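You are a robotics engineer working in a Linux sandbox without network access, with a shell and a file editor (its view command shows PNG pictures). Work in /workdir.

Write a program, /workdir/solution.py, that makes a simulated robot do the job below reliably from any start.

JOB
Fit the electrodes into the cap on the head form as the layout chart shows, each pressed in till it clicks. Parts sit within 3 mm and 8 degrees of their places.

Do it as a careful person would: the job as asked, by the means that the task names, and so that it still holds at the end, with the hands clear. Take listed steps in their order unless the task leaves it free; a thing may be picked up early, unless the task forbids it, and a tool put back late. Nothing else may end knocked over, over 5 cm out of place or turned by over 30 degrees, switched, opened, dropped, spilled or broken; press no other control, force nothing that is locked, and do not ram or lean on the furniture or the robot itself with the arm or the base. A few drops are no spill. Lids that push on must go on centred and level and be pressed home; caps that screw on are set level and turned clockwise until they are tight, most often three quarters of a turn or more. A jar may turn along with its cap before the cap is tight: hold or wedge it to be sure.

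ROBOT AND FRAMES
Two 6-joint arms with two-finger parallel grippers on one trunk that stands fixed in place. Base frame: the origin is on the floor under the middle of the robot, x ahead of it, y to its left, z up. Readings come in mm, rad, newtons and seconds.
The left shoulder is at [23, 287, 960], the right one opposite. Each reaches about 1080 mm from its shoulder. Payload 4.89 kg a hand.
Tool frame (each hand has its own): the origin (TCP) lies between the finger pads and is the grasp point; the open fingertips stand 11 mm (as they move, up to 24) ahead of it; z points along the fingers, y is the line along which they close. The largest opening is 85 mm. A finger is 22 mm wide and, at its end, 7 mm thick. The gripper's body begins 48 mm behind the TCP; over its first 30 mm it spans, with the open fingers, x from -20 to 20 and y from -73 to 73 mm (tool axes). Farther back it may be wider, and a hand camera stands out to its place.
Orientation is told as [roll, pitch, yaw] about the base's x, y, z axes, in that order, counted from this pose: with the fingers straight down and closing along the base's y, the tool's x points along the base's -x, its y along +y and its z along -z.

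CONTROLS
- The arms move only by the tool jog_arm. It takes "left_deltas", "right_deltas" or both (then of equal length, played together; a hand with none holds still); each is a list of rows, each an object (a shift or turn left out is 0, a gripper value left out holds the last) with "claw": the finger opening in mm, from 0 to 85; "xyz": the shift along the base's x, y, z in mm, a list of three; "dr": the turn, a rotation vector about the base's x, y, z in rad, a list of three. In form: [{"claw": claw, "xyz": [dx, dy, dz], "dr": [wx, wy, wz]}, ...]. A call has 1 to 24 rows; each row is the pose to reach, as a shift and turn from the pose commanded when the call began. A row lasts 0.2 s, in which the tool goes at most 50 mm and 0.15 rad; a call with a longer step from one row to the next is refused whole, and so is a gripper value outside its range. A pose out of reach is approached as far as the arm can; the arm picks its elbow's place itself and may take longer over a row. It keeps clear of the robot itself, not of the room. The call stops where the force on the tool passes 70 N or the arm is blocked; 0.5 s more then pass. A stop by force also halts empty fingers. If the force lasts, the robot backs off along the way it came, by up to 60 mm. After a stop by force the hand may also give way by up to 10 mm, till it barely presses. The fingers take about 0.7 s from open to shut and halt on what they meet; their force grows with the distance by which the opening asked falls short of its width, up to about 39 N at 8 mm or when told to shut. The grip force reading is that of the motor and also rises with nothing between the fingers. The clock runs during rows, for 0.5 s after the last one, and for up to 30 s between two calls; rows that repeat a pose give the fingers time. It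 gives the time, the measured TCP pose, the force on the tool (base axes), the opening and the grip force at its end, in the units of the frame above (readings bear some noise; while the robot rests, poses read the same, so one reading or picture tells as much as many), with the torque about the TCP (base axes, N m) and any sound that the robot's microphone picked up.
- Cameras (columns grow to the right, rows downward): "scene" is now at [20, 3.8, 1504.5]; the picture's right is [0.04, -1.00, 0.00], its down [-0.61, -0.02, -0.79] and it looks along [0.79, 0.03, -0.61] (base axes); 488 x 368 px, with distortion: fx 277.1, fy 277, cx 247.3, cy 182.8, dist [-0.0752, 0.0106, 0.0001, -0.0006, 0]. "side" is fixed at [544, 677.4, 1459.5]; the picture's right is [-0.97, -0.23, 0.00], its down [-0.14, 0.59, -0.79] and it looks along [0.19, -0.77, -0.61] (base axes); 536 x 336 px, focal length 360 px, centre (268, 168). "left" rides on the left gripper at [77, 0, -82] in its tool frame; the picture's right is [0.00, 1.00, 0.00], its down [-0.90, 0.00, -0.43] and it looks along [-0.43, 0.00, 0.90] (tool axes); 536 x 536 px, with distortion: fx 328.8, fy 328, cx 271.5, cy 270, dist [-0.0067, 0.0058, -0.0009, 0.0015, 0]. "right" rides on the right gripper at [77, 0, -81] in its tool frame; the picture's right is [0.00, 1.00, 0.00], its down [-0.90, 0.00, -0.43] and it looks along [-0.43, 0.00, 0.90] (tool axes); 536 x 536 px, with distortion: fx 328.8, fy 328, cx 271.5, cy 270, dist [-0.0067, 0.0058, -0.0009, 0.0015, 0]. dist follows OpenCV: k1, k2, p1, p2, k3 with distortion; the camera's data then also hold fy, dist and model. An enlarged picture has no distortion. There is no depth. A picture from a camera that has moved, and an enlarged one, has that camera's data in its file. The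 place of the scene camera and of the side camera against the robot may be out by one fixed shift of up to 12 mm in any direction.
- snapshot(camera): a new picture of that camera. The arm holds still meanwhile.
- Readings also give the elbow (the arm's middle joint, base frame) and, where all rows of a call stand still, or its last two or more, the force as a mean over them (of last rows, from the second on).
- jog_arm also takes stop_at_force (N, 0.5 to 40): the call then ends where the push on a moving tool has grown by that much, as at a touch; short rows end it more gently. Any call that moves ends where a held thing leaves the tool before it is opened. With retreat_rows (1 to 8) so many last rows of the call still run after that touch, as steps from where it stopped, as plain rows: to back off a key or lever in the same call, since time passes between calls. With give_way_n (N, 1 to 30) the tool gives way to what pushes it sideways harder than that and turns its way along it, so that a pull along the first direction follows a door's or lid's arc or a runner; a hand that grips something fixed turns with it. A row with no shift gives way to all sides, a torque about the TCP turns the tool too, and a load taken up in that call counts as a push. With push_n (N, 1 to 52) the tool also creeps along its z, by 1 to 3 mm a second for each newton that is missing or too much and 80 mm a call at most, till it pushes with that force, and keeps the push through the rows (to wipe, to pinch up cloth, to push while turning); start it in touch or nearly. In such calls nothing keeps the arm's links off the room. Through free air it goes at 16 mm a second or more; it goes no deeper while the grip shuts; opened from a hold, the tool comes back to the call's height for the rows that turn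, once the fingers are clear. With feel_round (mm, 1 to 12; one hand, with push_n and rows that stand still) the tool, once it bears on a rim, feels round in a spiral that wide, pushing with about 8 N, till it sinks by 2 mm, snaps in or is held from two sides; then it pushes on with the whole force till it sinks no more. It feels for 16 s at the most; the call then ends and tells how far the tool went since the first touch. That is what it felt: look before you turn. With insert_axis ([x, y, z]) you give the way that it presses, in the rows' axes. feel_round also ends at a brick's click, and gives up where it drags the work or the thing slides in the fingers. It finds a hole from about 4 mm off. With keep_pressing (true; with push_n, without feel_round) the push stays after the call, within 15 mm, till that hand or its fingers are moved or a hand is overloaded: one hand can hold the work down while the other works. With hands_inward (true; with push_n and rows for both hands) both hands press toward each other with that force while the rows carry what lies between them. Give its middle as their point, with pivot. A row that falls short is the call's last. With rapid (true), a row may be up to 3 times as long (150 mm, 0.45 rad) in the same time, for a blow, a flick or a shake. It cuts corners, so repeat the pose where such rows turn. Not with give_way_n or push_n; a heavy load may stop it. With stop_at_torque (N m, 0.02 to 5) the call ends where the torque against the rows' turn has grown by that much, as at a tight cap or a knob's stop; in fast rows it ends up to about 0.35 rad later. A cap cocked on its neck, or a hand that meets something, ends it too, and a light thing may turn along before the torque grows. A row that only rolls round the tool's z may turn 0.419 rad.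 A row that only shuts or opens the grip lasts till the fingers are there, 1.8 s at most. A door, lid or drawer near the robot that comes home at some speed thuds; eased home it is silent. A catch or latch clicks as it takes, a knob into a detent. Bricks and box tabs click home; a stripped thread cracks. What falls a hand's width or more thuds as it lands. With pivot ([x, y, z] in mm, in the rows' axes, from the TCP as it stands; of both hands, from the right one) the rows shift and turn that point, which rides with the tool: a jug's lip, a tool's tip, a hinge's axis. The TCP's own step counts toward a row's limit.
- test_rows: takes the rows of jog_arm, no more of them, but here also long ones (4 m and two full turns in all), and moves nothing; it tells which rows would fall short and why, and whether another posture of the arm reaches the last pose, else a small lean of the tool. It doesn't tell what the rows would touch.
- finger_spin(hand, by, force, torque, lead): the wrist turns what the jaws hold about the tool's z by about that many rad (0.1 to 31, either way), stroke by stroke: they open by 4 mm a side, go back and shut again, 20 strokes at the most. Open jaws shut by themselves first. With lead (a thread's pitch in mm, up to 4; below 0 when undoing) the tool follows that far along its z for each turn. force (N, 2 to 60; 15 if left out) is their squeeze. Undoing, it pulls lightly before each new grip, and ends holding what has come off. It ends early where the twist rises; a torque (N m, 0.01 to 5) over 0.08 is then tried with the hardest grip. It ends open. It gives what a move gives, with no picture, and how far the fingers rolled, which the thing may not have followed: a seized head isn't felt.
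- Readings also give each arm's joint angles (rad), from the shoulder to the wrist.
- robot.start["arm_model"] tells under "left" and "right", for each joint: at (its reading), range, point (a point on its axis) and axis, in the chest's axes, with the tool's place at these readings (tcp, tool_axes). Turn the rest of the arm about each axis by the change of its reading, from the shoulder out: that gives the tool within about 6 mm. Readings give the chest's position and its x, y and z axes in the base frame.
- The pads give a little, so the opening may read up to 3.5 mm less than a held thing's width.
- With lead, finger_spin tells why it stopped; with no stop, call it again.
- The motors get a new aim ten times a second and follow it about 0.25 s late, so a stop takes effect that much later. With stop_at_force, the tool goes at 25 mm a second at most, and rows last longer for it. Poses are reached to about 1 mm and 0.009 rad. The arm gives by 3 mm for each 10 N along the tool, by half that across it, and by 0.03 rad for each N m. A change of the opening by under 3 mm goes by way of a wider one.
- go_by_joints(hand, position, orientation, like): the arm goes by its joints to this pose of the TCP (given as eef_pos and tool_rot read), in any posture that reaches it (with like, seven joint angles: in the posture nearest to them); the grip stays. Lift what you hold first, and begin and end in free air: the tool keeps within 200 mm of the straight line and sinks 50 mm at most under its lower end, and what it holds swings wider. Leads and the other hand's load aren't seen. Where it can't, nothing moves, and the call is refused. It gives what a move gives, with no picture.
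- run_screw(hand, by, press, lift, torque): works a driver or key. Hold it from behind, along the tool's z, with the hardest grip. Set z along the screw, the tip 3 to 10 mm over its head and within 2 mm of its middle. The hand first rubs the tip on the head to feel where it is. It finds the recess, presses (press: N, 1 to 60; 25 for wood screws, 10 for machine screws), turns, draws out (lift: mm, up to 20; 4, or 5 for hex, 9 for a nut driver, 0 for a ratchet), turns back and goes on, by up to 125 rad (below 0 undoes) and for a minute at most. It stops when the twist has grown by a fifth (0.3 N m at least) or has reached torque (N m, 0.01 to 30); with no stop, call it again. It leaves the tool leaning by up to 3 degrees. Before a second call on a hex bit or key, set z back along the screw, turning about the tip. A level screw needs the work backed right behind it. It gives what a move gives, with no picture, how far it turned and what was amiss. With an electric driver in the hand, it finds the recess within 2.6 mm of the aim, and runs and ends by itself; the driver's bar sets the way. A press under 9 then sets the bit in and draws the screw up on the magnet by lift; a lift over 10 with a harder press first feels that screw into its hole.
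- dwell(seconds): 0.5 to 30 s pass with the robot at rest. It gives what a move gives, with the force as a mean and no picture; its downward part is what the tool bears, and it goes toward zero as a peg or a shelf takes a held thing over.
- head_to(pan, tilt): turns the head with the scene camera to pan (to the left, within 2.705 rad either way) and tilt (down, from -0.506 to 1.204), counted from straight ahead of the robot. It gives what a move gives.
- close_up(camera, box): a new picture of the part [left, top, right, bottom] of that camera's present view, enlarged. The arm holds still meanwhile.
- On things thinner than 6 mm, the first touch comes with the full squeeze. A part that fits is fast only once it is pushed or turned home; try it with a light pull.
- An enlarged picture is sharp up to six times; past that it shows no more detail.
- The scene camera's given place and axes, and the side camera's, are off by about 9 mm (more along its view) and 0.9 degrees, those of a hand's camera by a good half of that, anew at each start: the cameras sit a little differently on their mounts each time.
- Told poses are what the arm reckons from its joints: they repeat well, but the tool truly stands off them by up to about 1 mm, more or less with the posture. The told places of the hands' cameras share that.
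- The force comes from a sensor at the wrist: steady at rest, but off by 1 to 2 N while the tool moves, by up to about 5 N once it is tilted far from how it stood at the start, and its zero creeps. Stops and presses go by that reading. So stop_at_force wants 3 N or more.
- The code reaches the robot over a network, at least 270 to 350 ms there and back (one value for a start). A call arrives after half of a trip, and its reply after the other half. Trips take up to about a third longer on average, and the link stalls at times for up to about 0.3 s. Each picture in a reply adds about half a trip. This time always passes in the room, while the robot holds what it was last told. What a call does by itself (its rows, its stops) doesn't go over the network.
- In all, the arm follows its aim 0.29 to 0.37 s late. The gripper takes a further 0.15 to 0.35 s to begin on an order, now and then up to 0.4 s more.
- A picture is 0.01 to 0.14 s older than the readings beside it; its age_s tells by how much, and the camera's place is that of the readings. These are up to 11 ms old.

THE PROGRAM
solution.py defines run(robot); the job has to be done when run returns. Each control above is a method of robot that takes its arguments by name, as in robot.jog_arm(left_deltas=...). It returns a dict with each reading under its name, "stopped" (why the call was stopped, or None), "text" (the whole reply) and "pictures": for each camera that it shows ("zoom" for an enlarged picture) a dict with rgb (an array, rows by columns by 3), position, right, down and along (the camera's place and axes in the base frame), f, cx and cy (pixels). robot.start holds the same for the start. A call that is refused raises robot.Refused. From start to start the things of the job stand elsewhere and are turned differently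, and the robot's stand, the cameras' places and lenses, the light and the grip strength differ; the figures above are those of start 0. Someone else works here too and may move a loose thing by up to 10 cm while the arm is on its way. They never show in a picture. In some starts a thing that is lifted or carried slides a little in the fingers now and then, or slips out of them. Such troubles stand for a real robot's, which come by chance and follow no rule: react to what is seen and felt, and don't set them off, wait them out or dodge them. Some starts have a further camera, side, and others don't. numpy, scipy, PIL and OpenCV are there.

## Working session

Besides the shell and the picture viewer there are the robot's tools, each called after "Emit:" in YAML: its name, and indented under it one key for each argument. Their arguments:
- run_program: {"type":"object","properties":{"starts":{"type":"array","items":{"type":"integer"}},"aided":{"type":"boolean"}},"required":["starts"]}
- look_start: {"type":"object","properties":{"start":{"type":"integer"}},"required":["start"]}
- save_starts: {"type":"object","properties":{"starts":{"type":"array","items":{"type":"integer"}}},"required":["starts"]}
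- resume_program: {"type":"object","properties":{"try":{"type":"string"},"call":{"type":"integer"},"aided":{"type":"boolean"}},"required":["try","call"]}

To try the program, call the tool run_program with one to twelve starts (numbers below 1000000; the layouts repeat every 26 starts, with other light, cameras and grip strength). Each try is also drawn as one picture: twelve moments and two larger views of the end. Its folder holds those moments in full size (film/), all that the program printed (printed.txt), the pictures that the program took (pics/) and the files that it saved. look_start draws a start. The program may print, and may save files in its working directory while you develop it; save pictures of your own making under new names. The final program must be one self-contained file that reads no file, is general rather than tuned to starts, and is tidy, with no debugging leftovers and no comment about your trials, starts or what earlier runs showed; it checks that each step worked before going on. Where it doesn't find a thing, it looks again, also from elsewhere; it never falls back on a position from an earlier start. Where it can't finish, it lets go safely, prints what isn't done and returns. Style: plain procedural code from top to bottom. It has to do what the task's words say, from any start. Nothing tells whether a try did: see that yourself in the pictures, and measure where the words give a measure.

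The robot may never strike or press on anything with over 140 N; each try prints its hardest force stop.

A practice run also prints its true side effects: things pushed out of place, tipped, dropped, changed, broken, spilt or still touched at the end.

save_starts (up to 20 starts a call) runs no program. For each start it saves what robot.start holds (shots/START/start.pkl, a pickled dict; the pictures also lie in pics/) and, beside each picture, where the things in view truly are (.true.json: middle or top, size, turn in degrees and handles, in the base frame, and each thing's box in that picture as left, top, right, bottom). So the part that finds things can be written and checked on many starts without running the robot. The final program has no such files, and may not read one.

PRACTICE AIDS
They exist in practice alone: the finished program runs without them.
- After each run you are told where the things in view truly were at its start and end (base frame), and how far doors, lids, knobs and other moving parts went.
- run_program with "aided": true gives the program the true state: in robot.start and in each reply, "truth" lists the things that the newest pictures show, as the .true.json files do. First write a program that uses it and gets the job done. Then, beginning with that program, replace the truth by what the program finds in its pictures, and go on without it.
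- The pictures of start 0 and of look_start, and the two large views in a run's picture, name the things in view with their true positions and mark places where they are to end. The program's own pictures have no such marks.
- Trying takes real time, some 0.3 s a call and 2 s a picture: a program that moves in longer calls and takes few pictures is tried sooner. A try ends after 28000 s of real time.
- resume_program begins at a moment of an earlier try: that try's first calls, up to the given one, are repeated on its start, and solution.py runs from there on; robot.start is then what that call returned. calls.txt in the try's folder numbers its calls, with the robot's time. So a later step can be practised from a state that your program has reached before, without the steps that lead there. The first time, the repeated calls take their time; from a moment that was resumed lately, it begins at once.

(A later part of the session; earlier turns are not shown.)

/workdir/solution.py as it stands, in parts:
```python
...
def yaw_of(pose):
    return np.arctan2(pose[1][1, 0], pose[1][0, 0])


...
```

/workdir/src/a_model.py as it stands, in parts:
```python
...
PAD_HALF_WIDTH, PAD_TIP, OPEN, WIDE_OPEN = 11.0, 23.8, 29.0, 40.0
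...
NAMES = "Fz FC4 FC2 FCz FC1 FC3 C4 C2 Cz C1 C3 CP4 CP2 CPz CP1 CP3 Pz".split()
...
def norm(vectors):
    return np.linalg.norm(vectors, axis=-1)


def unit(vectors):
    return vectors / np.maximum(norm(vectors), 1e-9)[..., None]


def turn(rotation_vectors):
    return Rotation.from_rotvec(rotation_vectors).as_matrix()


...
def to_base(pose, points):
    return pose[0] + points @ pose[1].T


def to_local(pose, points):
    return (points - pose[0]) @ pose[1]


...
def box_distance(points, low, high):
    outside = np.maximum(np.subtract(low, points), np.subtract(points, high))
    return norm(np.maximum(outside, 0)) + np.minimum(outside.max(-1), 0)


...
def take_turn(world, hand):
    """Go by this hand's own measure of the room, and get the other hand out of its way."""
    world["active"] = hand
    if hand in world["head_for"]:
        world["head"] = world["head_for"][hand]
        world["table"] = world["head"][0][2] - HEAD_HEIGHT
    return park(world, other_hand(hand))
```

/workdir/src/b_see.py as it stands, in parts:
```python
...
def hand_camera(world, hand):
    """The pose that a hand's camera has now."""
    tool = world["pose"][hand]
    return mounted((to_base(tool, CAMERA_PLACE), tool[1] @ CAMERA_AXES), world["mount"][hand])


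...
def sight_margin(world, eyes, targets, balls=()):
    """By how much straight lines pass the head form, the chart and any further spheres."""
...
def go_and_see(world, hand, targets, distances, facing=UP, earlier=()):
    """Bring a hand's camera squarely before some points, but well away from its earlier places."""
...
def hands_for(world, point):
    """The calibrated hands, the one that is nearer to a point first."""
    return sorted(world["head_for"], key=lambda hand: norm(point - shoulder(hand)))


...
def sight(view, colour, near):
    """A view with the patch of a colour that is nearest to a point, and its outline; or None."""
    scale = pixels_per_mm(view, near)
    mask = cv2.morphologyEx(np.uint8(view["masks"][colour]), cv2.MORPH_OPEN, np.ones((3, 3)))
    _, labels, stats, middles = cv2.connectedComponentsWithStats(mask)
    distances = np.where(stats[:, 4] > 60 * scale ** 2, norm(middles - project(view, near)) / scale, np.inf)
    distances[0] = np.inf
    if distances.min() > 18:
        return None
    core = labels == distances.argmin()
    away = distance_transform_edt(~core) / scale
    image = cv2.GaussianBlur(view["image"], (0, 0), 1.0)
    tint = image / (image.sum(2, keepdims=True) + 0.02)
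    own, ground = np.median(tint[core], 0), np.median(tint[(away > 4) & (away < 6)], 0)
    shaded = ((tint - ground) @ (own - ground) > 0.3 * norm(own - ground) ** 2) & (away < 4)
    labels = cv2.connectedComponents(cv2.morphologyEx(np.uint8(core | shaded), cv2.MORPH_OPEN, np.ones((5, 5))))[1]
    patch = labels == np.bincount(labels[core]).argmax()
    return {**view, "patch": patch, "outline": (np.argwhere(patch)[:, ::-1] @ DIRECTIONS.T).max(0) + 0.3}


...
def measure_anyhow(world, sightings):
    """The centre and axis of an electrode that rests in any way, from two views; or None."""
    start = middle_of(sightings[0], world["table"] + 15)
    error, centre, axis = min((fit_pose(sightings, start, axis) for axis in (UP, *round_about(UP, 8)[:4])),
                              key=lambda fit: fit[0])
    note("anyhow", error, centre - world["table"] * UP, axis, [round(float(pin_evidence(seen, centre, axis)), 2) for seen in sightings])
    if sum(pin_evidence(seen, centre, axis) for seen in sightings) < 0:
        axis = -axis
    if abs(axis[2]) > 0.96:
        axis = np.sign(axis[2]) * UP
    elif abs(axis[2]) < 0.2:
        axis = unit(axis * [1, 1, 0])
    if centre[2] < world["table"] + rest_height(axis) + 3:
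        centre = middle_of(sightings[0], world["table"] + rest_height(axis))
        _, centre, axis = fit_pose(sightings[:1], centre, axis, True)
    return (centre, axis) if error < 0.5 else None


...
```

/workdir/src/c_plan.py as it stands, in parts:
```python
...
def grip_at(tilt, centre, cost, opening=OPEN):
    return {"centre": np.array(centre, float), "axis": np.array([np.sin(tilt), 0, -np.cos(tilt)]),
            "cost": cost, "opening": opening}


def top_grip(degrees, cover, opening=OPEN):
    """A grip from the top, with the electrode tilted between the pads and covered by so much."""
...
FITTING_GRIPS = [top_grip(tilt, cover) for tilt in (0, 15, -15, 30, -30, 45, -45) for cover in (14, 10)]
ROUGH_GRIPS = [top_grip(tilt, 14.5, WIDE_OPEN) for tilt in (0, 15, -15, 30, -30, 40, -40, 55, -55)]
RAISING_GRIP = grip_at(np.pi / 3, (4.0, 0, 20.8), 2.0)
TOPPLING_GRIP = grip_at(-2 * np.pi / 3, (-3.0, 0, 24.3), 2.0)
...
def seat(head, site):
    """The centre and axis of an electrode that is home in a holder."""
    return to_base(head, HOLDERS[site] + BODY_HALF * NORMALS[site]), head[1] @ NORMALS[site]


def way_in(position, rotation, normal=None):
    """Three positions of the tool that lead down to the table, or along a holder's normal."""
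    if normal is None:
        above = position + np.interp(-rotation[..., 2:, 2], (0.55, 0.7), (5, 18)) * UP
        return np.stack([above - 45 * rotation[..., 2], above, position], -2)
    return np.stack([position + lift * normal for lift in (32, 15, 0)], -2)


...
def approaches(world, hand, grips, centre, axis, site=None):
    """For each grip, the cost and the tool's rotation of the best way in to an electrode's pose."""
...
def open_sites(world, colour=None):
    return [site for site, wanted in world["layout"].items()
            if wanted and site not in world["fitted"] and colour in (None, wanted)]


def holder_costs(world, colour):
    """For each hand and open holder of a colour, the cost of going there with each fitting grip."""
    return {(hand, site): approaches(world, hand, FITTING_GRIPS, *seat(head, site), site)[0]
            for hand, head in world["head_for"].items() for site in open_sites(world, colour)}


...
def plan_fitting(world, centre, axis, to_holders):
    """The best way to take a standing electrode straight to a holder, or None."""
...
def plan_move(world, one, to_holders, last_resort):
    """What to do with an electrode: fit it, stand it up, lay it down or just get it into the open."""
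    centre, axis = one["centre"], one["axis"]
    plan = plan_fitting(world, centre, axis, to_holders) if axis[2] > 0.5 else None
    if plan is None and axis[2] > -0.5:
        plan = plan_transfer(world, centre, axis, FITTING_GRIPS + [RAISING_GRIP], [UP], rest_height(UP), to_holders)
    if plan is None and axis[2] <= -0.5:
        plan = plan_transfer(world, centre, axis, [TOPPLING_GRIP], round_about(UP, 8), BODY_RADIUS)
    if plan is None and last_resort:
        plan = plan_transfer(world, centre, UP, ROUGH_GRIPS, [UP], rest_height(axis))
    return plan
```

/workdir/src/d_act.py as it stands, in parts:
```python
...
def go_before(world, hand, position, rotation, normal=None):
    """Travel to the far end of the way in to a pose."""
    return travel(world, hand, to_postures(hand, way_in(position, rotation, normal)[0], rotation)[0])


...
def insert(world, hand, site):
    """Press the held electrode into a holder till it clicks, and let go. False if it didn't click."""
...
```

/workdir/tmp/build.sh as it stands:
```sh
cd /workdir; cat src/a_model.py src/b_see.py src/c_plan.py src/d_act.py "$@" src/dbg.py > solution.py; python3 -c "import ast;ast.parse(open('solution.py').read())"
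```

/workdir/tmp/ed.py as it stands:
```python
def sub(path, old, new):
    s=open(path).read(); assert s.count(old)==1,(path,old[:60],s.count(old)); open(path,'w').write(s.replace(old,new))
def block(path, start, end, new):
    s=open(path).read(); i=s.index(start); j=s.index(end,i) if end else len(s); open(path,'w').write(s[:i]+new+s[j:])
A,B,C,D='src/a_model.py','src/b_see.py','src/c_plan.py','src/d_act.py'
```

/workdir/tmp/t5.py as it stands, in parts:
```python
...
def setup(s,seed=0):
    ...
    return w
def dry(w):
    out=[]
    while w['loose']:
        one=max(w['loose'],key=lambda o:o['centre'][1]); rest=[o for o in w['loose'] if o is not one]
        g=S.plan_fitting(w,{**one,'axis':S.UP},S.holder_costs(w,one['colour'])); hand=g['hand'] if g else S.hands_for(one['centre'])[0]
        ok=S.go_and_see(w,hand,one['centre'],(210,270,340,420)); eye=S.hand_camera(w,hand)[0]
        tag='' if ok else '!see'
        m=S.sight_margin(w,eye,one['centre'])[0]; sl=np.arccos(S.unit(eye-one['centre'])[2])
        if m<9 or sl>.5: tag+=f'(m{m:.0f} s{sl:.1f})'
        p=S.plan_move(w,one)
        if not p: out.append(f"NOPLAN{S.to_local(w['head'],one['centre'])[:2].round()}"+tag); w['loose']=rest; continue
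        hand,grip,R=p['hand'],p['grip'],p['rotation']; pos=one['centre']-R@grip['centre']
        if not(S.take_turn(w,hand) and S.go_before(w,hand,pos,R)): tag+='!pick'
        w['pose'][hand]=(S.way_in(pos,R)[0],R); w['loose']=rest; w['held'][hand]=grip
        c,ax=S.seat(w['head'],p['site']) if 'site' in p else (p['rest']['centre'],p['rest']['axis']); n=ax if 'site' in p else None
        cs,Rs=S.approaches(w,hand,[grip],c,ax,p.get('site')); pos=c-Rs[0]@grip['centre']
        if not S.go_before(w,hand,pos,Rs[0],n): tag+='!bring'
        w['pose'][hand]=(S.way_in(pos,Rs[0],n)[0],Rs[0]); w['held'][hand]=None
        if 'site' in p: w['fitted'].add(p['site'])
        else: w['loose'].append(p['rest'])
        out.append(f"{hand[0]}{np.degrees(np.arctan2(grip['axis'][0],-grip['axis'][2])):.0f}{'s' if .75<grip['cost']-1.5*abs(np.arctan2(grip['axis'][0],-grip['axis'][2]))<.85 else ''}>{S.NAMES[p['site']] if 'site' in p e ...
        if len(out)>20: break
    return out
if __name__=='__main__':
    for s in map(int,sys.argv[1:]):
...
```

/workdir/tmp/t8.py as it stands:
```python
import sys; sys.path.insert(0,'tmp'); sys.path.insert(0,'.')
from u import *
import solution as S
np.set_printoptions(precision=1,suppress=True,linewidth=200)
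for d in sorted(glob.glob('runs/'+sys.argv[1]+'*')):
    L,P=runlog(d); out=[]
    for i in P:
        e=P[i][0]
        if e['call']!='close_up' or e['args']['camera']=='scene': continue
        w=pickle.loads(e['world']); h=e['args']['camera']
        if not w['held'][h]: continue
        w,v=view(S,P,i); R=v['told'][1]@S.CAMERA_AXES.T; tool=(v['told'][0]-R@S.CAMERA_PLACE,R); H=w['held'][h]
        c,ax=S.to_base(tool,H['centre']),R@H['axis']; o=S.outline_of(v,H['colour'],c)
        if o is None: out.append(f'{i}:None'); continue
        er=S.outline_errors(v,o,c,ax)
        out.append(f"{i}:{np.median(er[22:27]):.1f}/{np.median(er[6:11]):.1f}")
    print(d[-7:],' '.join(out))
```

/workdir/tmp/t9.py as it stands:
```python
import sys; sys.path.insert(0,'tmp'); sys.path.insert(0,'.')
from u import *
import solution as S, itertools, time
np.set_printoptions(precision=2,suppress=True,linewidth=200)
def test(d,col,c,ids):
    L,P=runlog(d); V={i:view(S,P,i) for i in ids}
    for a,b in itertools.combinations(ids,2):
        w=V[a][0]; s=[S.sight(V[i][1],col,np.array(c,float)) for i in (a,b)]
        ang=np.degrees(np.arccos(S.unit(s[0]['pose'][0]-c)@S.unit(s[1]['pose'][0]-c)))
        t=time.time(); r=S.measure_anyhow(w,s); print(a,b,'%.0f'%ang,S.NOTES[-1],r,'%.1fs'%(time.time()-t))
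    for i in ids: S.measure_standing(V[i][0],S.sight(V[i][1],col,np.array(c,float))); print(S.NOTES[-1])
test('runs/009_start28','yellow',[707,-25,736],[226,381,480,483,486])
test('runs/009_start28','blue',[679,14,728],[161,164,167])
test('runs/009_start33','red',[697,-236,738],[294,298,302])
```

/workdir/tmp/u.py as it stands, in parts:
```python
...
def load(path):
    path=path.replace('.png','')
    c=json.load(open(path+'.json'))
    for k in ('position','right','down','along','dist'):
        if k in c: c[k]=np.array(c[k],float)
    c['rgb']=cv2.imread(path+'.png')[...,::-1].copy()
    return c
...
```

View /workdir/tmp/a.png

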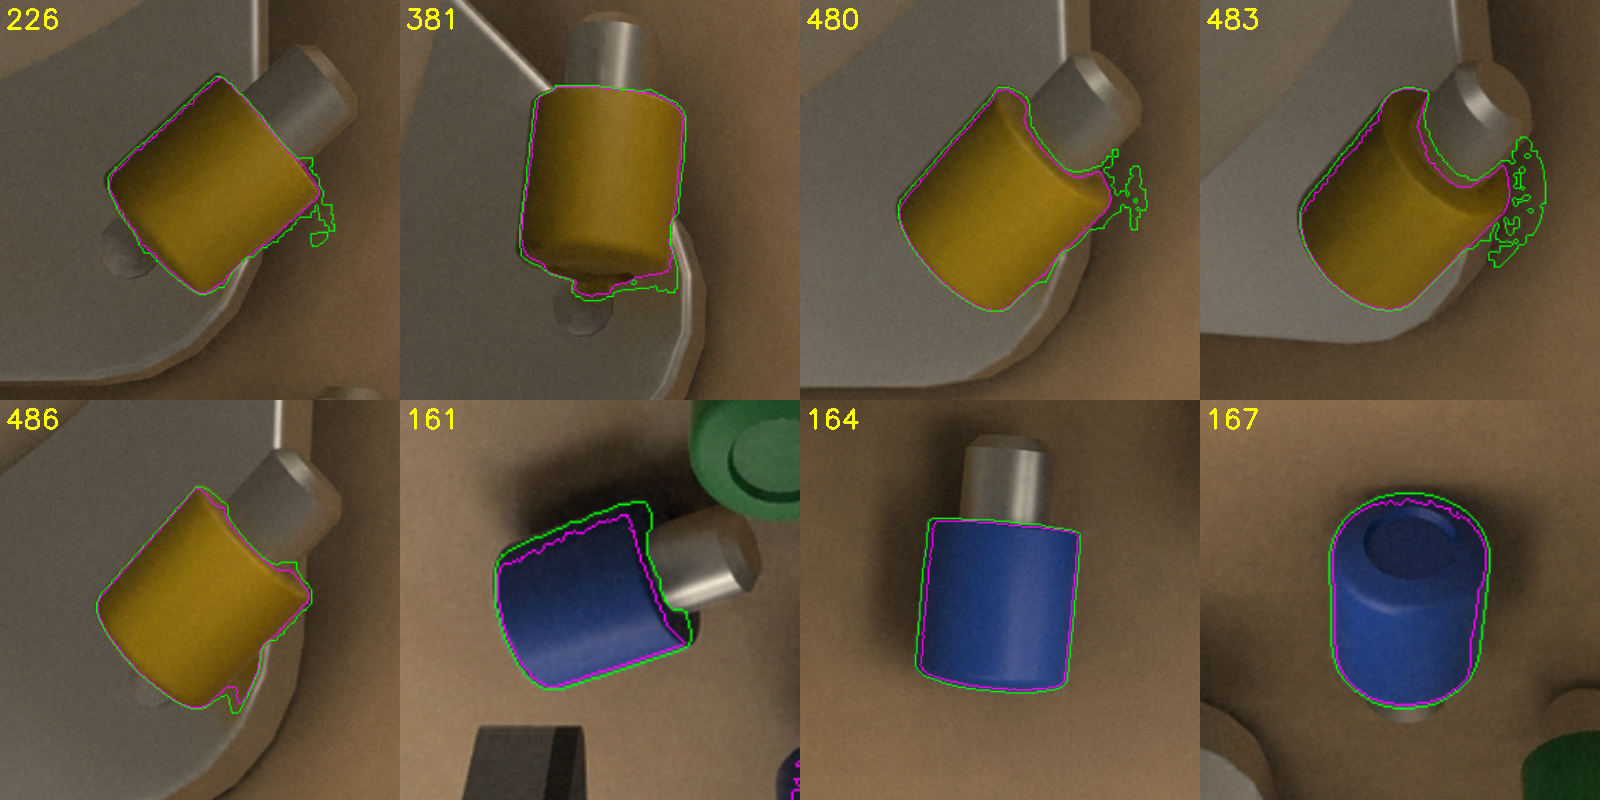

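```bash
cd /workdir && python3 - <<'E'
import sys; sys.path.insert(0,'tmp')
from ed import *
sub(B,'''    own, ground = np.median(tint[core], 0), np.median(tint[(away > 4) & (away < 6)], 0)
    shaded = ((tint - ground) @ (own - ground) > 0.3 * norm(own - ground) ** 2) & (away < 4)
''','''    around = (away > 3) & (away < 5)
    likeness = tint @ (np.median(tint[core], 0) - np.median(tint[around], 0))
    shaded = (away < 3) & (likeness > 0.25 * np.median(likeness[core]) + 0.75 * np.percentile(likeness[around], 92))
''')
E
sh tmp/build.sh; python3 tmp/t9.py | cut -c1-110; sed -i 's/o=S.outline_of(v,H\[.colour.\],c)/o=S.sight(v,H["colour"],c)/; s/S.outline_errors(v,o,c,ax)/S.outline_errors(o,c,ax)/' tmp/t8.py; python3 tmp/t8.py 009
```

```text
226 381 15 0 anyhow 0.29 [705.77,-26.76, 14.28] [-0.75,-0.66,-0.02] [-0.65, -0.68] (array([705.77, -26.76, 734
226 480 18 0 anyhow 0.43 [705.4 ,-25.32, 18.45] [-0.75,-0.66,-0.04] [-0.68, -0.83] (array([705.4 , -25.32, 738
226 483 33 0 anyhow 0.35 [705.42,-25.65, 17.94] [-0.77,-0.63, 0.06] [-0.76, -1.0] (array([705.42, -25.65, 737.
226 486 24 0 anyhow 0.53 [705.79,-25.24, 17.09] [-0.72,-0.7 ,-0.06] [-0.75, -0.82] None 0.1s
381 480 32 0 anyhow 0.35 [705.56,-24.98, 18.41] [-0.76,-0.44, 0.47] [-0.62, 0.25] (array([705.56, -24.98, 738.
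381 483 48 0 anyhow 0.3 [705.83,-25.48, 17.45] [-0.77,-0.63, 0.  ] [-0.67, -1.0] (array([705.83, -25.48, 737.3
381 486 30 0 anyhow 0.43 [705.9 ,-24.79, 17.36] [-0.7 ,-0.71,-0.08] [-0.75, -0.79] (array([705.9 , -24.79, 737
480 483 18 0 anyhow 0.23 [706.7 ,-24.86, 15.52] [-0.74,-0.66,-0.1 ] [-0.87, -0.75] (array([706.7 , -24.86, 735
480 486 17 0 anyhow 0.26 [706.68,-24.82, 15.66] [-0.7 ,-0.7 ,-0.09] [-0.84, -0.81] (array([706.68, -24.82, 735
483 486 32 0 anyhow 0.27 [706.68,-24.83, 15.65] [-0.72,-0.69,-0.06] [-0.79, -0.81] (array([706.68, -24.83, 735
0 standing 0.84 [705.15,-25.96,737.86] 1.
0 standing 0.77 [705.49,-25.04,737.86] 1.
0 standing 0.62 [705.35,-24.43,738.25] 1.
0 standing 0.44 [705.2 ,-25.16,738.25] 1.
0 standing 0.58 [705.3 ,-23.85,738.25] 1.
161 164 41 0 anyhow 0.3 [678.53, 14.39,  7.46] [-0.99, 0.09, 0.05] [0.82, 0.89] (array([678.66,  15.21, 728.36
161 167 81 0 anyhow 0.3 [679.01, 14.71,  8.14] [ 1.  ,-0.09, 0.02] [-0.86, -1.0] (array([678.66,  15.21, 728.3
164 167 52 0 anyhow 0.18 [678.73, 14.64,  8.09] [-1.  , 0.09,-0.04] [0.88, 1.0] (array([678.64,  14.44, 728.36
0 standing 0.8 [683.31, 21.77,737.86] 0.45
0 standing 0.82 [678.73, 15.18,737.86] 1.
0 standing 0.64 [667.78, 15.44,737.86] 1.
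294 298 25 0 anyhow 0.23 [ 696.53,-236.26,  19.51] [-0.  , 0.04, 1.  ] [1.0, 1.0] (array([ 696.53, -235.84,  7
294 302 1 0 anyhow 0.19 [ 696.5 ,-236.03,  21.82] [ 0.06,-0.01, 1.  ] [1.0, 1.0] (array([ 696.5 , -236.03,  74
298 302 26 0 anyhow 0.11 [ 697.01,-236.58,  18.29] [-0.  , 0.02, 1.  ] [1.0, 1.0] (array([ 697.13, -236.69,  7
0 standing 0.16 [ 696.53,-235.84, 738.07] 1.
0 standing 0.05 [ 697.13,-236.69, 738.17] 1.
0 standing 0.13 [ 696.99,-236.35, 738.17] 1.
_start0 56:0.0/0.3 80:-0.0/0.2 105:0.4/0.1 129:-0.2/0.9 151:-0.1/-0.1 175:0.0/0.2 199:1.2/-1.3 224:0.1/0.0 249:0.0/-0.2 273:-0.3/-1.3 315:0.3/3.7 338:0.1/-1.6
_start1 59:0.1/-0.2 81:-0.0/-0.1 103:-0.1/-0.2 125:0.2/0.4 149:0.2/0.1 173:0.2/0.3 200:0.0/0.8 224:-0.1/0.4 246:-2.7/1.2 270:0.0/0.6 293:-2.1/0.5
start28 63:-0.1/0.6 85:-0.2/-2.4 119:-0.1/0.5 144:-0.4/0.4 174:-0.4/3.9 198:-0.5/0.6 242:-0.4/0.4 265:-0.4/0.3 291:0.3/-2.7 316:-0.2/0.6 344:0.8/3.6 366:-0.5/-0.9
start30 72:-0.5/0.5 97:0.0/0.1 119:-0.2/0.3 143:-0.6/-2.3 169:-0.2/0.8 194:-0.5/1.2 217:-0.3/0.3 240:-0.2/0.9 263:-0.1/-3.7 287:-6.9/0.7 311:-0.4/1.1
start31 59:0.0/0.2 83:0.4/0.2 106:-0.1/0.1 128:0.1/0.4 149:-0.2/0.5 173:-1.3/0.5 196:0.1/0.7 221:0.2/-0.2 244:0.1/0.3 268:-0.2/0.5 290:-2.7/0.9
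start32 69:-0.2/0.1 93:-0.1/0.6 118:0.2/0.0 139:0.2/-0.2 164:-0.0/0.2 186:0.1/0.2 210:-0.2/0.3 251:0.1/0.6 275:-0.2/0.1 299:-0.1/0.8
start33 64:0.2/0.4 87:-0.1/0.0 110:-0.2/0.3 134:0.4/0.2 160:-0.2/0.5 183:-0.1/-2.4 208:-0.1/0.7 232:0.2/-5.5 256:-0.0/1.0 281:0.5/0.3 311:0.0/-1.4
start34 63:0.2/0.4 87:-1.6/0.2 109:-0.2/0.2 134:-0.2/0.4 156:0.0/1.2 180:0.2/-0.2 204:-4.1/0.9 231:0.1/0.2 256:0.1/0.7 282:0.4/0.1 307:-3.4/0.7
```

```bash
cd /workdir && python3 - <<'E'
import sys; sys.path.insert(0,'tmp')
from ed import *
sub(B,'if error < 0.5 else None','if error < 0.6 else None')
sub(C,'''ROUGH_GRIPS = [top_grip(tilt, 14.5, WIDE_OPEN) for tilt in (0, 15, -15, 30, -30, 40, -40, 55, -55)]
RAISING_GRIP = grip_at(np.pi / 3, (4.0, 0, 20.8), 2.0)''','''ROUGH_GRIPS = [top_grip(tilt, cover, WIDE_OPEN) for tilt in (0, 15, -15, 30, -30, 40, -40, 55, -55)
               for cover in (15, 13)]
RAISING_GRIPS = [grip_at(np.pi / 3, (4.0, 0, 20.8), 2.0), grip_at(np.pi / 3, (5.0, 0, 22.5), 3.0)]''')
sub(C,'FITTING_GRIPS + [RAISING_GRIP]','FITTING_GRIPS + RAISING_GRIPS')
s=open('tmp/t5.py').read(); i=s.index('def dry(w)'); j=s.index("if __name__")
s=s[:i]+'''def name(p):
    g=p['grip']; return f"{p['hand'][0]}{np.degrees(np.arctan2(g['axis'][0],-g['axis'][2])):.0f}{'w' if g['opening']>30 else ''}>{S.NAMES[p['site']] if 'site' in p else 'T'}"
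def step(w,one):
        rest=[o for o in w['loose'] if o is not one]
        th=S.holder_costs(w,one['colour']); g=S.plan_fitting(w,one['centre'],S.UP,th); hand=g['hand'] if g else S.hands_for(w,one['centre'])[0]
        ok=S.go_and_see(w,hand,one['centre'],(210,270,340,420)); eye=S.hand_camera(w,hand)[0]
        tag='' if ok else '!see'
        m=S.sight_margin(w,eye,one['centre'])[0]; sl=np.arccos(S.unit(eye-one['centre'])[2])
        if m<9 or sl>.5: tag+=f'(m{m:.0f} s{sl:.1f})'
        p=S.plan_move(w,one,th,True)
        if not p: w['loose']=rest; return f"NOPLAN{S.to_local(w['head'],one['centre'])[:2].round()}"+tag
        hand,grip,R=p['hand'],p['grip'],p['rotation']; pos=one['centre']-R@grip['centre']
        if not(S.take_turn(w,hand) and S.go_before(w,hand,pos,R)): tag+='!pick'
        w['pose'][hand]=(S.way_in(pos,R)[0],R); w['loose']=rest; w['held'][hand]=grip
        m=S.sight_margin(w,S.hand_camera(w,hand)[0],one['centre'])[0]
        if m<5: tag+=f'(pre{m:.0f})'
        c,ax=S.seat(w['head'],p['site']) if 'site' in p else p['rest']; n=ax if 'site' in p else None
        cs,Rs=S.approaches(w,hand,[grip],c,ax,p.get('site')); pos=c-Rs[0]@grip['centre']
        if not S.go_before(w,hand,pos,Rs[0],n): tag+='!bring'
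        w['pose'][hand]=(S.way_in(pos,Rs[0],n)[0],Rs[0]); w['held'][hand]=None
        if 'site' in p: w['fitted'].append(p['site'])
        else: w['loose'].append({'colour':one['colour'],'centre':c,'axis':ax if grip['opening']<30 else S.turn(1*S.UP)@one['axis']})
        return name(p)+tag
def dry(w):
    out=[]
    while w['loose'] and len(out)<20: out.append(step(w,max(w['loose'],key=lambda o:o['centre'][1])))
    return out
'''+s[j:]
open('tmp/t5.py','w').write(s)
E
sh tmp/build.sh; cat > tmp/t11.py <<'E'
import sys; sys.path.insert(0,'tmp'); sys.path.insert(0,'.')
from t5 import *
rng=np.random.default_rng(int(sys.argv[1])); t=time.time(); n=0
while time.time()-t<200:
    s=int(rng.integers(26)); w=setup(s); w['loose']=[]; w['fitted']=[i for i in S.open_sites(w) if rng.random()<.5 and i!=8]
    while True:
        l=np.r_[rng.uniform(-150,150),rng.uniform(-240,240),0]; ax=S.turn(rng.uniform(0,7)*S.UP)@S.AHEAD
        pts=l+np.array([-15,-6,3])[:,None]*ax
        plate=S.box_distance(pts,[-82,-77,-9],[82,77,9]); rack=S.box_distance(abs(pts),[-72,139,-9],[72,225,9])
        if S.norm(pts).min()<40: continue
        if plate[1]<0: z=8
        elif rack[1]<0: z=15
        elif min(plate.min(),rack.min())>8.5: z=0
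        else: continue
        break
    p=S.to_base(w['head'],l); p[2]=w['table']+8.5+z; w['head'][0][2]=w['table']+S.HEAD_HEIGHT
    one={'colour':'green','centre':p,'axis':w['head'][1]@ax}; w['loose']=[one]
    r=step(w,one); n+=1
    print(s,l[:2].round(),z,p[:2].round(),r,flush=True)
E
(python3 tmp/t5.py 10 13 15 17 > tmp/o1 2>&1; python3 tmp/t11.py 1 >> tmp/o1 2>&1) & python3 tmp/t11.py 2 > tmp/o2 2>&1; wait; head -4 tmp/o1; cat tmp/o1 tmp/o2 | wc -l;  cat tmp/o1 tmp/o2 | tail -n +5| grep -c w; cat tmp/o1 tmp/o2 | tail -n +5| grep "NOPLAN\|!\|pre\|Error" | head -70
```

```text
10 l-15>Cz l-15>FC4 l0>FC3 l-15>C1 l-30>C3 l-15>FCz l-30>CP3 l-30>C2 r-30w>T l60>T l0>Fz l-30>C4 l-45>CP4 | 202s cpu12
13 l0>C2 l0>C1 l0w>T l60>T l0>FC3 l0>FCz l0>CP3 l-30>CP4 l-15>C3 l-15>Cz l-15>FC4 r0w>T l15>C4 r0w>T r0w>T r60>T r0>Fz | 213s cpu19
15 l-15>FC4 l-45>C2 l0>Fz l-45>Cz r0>C1 l-45>C4 l55w>T r0w>T r0w>T r0w>T r0w>T r0w>T r0w>T r0w>T r0w>T r0w>T r0w>T r0w>T r0w>T r0w>T | 329s cpu104
17 l-15>C1 l-30>FC3 l0>C2 l-15>CP4 l-15>FC4 l15>Fz l0>FCz NOPLAN[  84. -122.] NOPLAN[ 132. -197.] l-30>Cz l15>C4 | 108s cpu8
443
209
13 [141.   8.] 0 [661. -66.] NOPLAN[141.   8.](m5 s0.0)
11 [102.   5.] 0 [876. -80.] NOPLAN[102.   5.]
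16 [113. -13.] 0 [928. -46.] NOPLAN[113. -13.]
23 [-23.  43.] 8 [748. -40.] NOPLAN[-23.  43.](m9 s0.8)
17 [-37. -38.] 8 [798. 216.] NOPLAN[-37. -38.](m9 s0.8)
12 [58. 10.] 8 [ 752. -140.] NOPLAN[58. 10.](m9 s0.8)
25 [40. 56.] 8 [ 764. -181.] NOPLAN[40. 56.](m9 s0.4)
16 [18. 58.] 8 [833.  25.] NOPLAN[18. 58.](m9 s0.4)
24 [146.  46.] 0 [960.  17.] NOPLAN[146.  46.](m1 s0.2)
12 [102. -22.] 0 [ 762. -194.] NOPLAN[102. -22.]
5 [61. 22.] 8 [877. -17.] NOPLAN[61. 22.](m9 s0.8)
5 [46. 53.] 8 [863.  15.] NOPLAN[46. 53.](m9 s0.4)
3 [ 13. -61.] 8 [ 781. -144.] NOPLAN[ 13. -61.](m9 s0.4)
25 [98. 65.] 0 [ 823. -174.] NOPLAN[98. 65.]
24 [  6. -59.] 8 [819. -88.] NOPLAN[  6. -59.](m9 s0.4)
17 [  60. -212.] 15 [981. 136.] NOPLAN[  60. -212.]
10 [106.  52.] 0 [ 885. -141.] NOPLAN[106.  52.]
0 [133. 121.] 0 [951.  80.] NOPLAN[133. 121.]
2 [122. 178.] 0 [888.  89.] NOPLAN[122. 178.](m-10 s0.0)
5 [ 120. -224.] 0 [ 923. -265.] r60>T(pre-5)
11 [37. 39.] 8 [811. -45.] NOPLAN[37. 39.](m9 s0.6)
19 [56. 52.] 8 [823. -34.] NOPLAN[56. 52.](m9 s0.4)
20 [142.  82.] 0 [ 915. -116.] NOPLAN[142.  82.](m-9 s0.0)
12 [-58. -44.] 8 [ 629. -100.] NOPLAN[-58. -44.](m9 s0.4)
19 [131.  20.] 0 [897. -70.] r55w>T!bring
19 [-45.  27.] 8 [721. -54.] NOPLAN[-45.  27.](m8 s0.8)
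14 [136. -56.] 0 [ 896. -139.] NOPLAN[136. -56.]
12 [146.  39.] 0 [ 835. -179.] NOPLAN[146.  39.](m4 s0.0)
20 [ 83. 175.] 0 [866. -18.] NOPLAN[ 83. 175.]
6 [ -0. -57.] 8 [ 761. -340.] NOPLAN[ -0. -57.](m9 s0.4)
19 [ 52. -50.] 8 [ 814. -136.] NOPLAN[ 52. -50.](m9 s0.4)
4 [-61. -14.] 8 [578.  -2.] NOPLAN[-61. -14.](m9 s0.8)
3 [-52.  -0.] 8 [719. -81.] NOPLAN[-52.  -0.](m7 s1.0)
8 [97. -9.] 0 [821. 266.] NOPLAN[97. -9.]
22 [80.  1.] 8 [840. -84.] NOPLAN[80.  1.](m9 s0.4)
9 [ 47. -29.] 8 [ 809. -110.] NOPLAN[ 47. -29.](m9 s0.6)
12 [35. 63.] 8 [771. -86.] NOPLAN[35. 63.](m9 s0.2)
1 [-50. -39.] 8 [ 729. -123.] NOPLAN[-50. -39.](m9 s0.6)
0 [145. -26.] 0 [955. -68.] NOPLAN[145. -26.](m6 s0.0)
16 [-33.  33.] 8 [782.   1.] NOPLAN[-33.  33.](m8 s1.0)
6 [-65.  -6.] 8 [ 699. -285.] NOPLAN[-65.  -6.](m9 s0.8)
11 [66. 25.] 8 [840. -59.] NOPLAN[66. 25.](m9 s0.8)
17 [81. 20.] 8 [857. 334.] NOPLAN[81. 20.](m9 s0.2)
3 [ 39. -34.] 8 [ 809. -119.] NOPLAN[ 39. -34.](m9 s0.6)
2 [148. 232.] 0 [916. 142.] NOPLAN[148. 232.](m-48 s0.0)
0 [106.  68.] 0 [922.  28.] NOPLAN[106.  68.]
23 [128.  38.] 0 [898. -52.] NOPLAN[128.  38.]
25 [127. -27.] 0 [ 848. -268.] NOPLAN[127. -27.]
7 [-68.   0.] 8 [722. -62.] NOPLAN[-68.   0.](m9 s0.8)
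5 [ 21. -40.] 8 [833. -77.] NOPLAN[ 21. -40.](m9 s0.8)
20 [112.  51.] 0 [ 882. -144.] NOPLAN[112.  51.]
1 [-78.  -2.] 8 [701. -85.] NOPLAN[-78.  -2.](m9 s0.6)
2 [-44.  37.] 8 [715. -44.] NOPLAN[-44.  37.](m8 s0.6)
12 [-25. -38.] 8 [ 657. -119.] NOPLAN[-25. -38.](m8 s0.8)
23 [108. -17.] 0 [ 876. -106.] NOPLAN[108. -17.]
16 [ 68. -33.] 8 [883. -66.] NOPLAN[ 68. -33.](m9 s0.4)
2 [53. 29.] 8 [812. -57.] NOPLAN[53. 29.](m9 s0.6)
18 [38. 69.] 8 [853. -83.] NOPLAN[38. 69.](m9 s0.2)
3 [117. -37.] 0 [ 886. -126.] NOPLAN[117. -37.]
17 [102.  27.] 0 [869. 352.] NOPLAN[102.  27.]
17 [ 134. -231.] 0 [1051.  167.] NOPLAN[ 134. -231.]
7 [-12. -61.] 8 [ 722. -145.] NOPLAN[-12. -61.](m9 s0.4)
8 [-49.  17.] 8 [674. 285.] NOPLAN[-49.  17.](m8 s1.0)
12 [-41. -52.] 8 [ 636. -118.] NOPLAN[-41. -52.](m9 s0.4)
24 [-148.  213.] 0 [665. 184.] l60>T(pre-13)
24 [51. 51.] 8 [865.  22.] NOPLAN[51. 51.](m9 s0.2)
24 [142. -54.] 0 [956. -83.] NOPLAN[142. -54.](m-5 s0.2)
21 [-36. -44.] 8 [ 769. -274.] NOPLAN[-36. -44.](m9 s0.6)
19 [-61. -51.] 8 [ 702. -131.] NOPLAN[-61. -51.](m9 s0.4)
```

```bash
cd /workdir && python3 - <<'E'
import pickle,numpy as np,sys
sys.path.insert(0,'.')
import solution as S
np.set_printoptions(precision=2,suppress=True,linewidth=200)
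st=pickle.load(open('shots/17/start.pkl','rb'))
for h in ('left','right'):
    m=st['arm_model'][h]
    print(h, {k:v for k,v in m.items() if k!='joints'} if isinstance(m,dict) else m)
    for j in m.get('joints',[]): print('  ',j)
W=pickle.load(open('runs/007_start17/world.pkl','rb')); print(W['head'][0],S.yaw_of(W['head']),S.to_local(W['head'],W['chart'][0]),S.yaw_of((0,W['chart'][1]@S.turn(-(S.CHART_LEAN-np.pi/2)*S.LEFT))))
E
ls shots/17/pics
```

```text
left {'at': [-0.52028, -0.54681, 0.0, 1.90904, 1.36153, 1.5708, -0.52011], 'range': [[-2.96706, 2.96706], [-1.65806, 1.95477], [0.0, 0.0], [0.03491, 2.86234], [-1.15192, 4.76475], [-2.96706, 2.96706], [-3.05433, 3.05433]], 'point': [[60.0, 420.0, 0.0], [128.6, 300.3, 0.0], [128.6, 300.3, 0.0], [-128.3, 304.1, 363.0], [204.5, 494.7, 444.2], [267.6, 384.5, 444.2], [354.3, 434.2, 344.2]], 'axis': [[0.0, 0.0, -1.0], [-0.4971, 0.8677, 0.0], [0.0, 0.0, 0.0], [-0.4971, 0.8677, 0.0], [0.4971, -0.8677, 0.0], [0.8677, 0.4971, -0.0006], [0.0005, 0.0003, 1.0]], 'slides': [False, False, False, False, False, False, False], 'tcp': [354.3, 434.2, 202.1], 'tool_axes': [[-1.0, -0.0002, 0.0005], [-0.0002, 1.0, -0.0003], [-0.0005, -0.0003, -1.0]]}
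right {'at': [0.5215, 0.14731, 0.0, 1.36886, 1.51599, 1.57062, 0.52133], 'range': [[-2.96706, 2.96706], [-1.65806, 1.95477], [0.0, 0.0], [0.03491, 2.86234], [-1.15192, 4.76475], [-2.96706, 2.96706], [-3.05433, 3.05433]], 'point': [[60.0, -420.0, 0.0], [-8.8, -300.3, 0.0], [-8.8, -300.3, 0.0], [110.6, -382.8, 420.4], [450.0, -187.8, 441.8], [386.7, -77.7, 441.8], [473.4, -27.9, 341.8]], 'axis': [[0.0, 0.0, 1.0], [-0.4982, 0.8671, 0.0], [0.0, 0.0, 0.0], [-0.4982, 0.8671, 0.0], [0.4982, -0.8671, 0.0], [-0.8671, -0.4982, 0.0002], [-0.0002, 0.0001, -1.0]], 'slides': [False, False, False, False, False, False, False], 'tcp': [473.4, -27.9, 199.7], 'tool_axes': [[-1.0, -0.0002, 0.0002], [-0.0002, 1.0, 0.0001], [-0.0002, 0.0001, -1.0]]}
[816.95 280.33 951.84] 0.7845052918420257 [306.89 273.09 -91.34] 0.7049378371935235
000_left.json
000_left.png
000_left.true.json
000_right.json
000_right.png
000_right.true.json
000_scene.json
000_scene.png
000_scene.true.json
000_side.json
000_side.png
000_side.true.json
```

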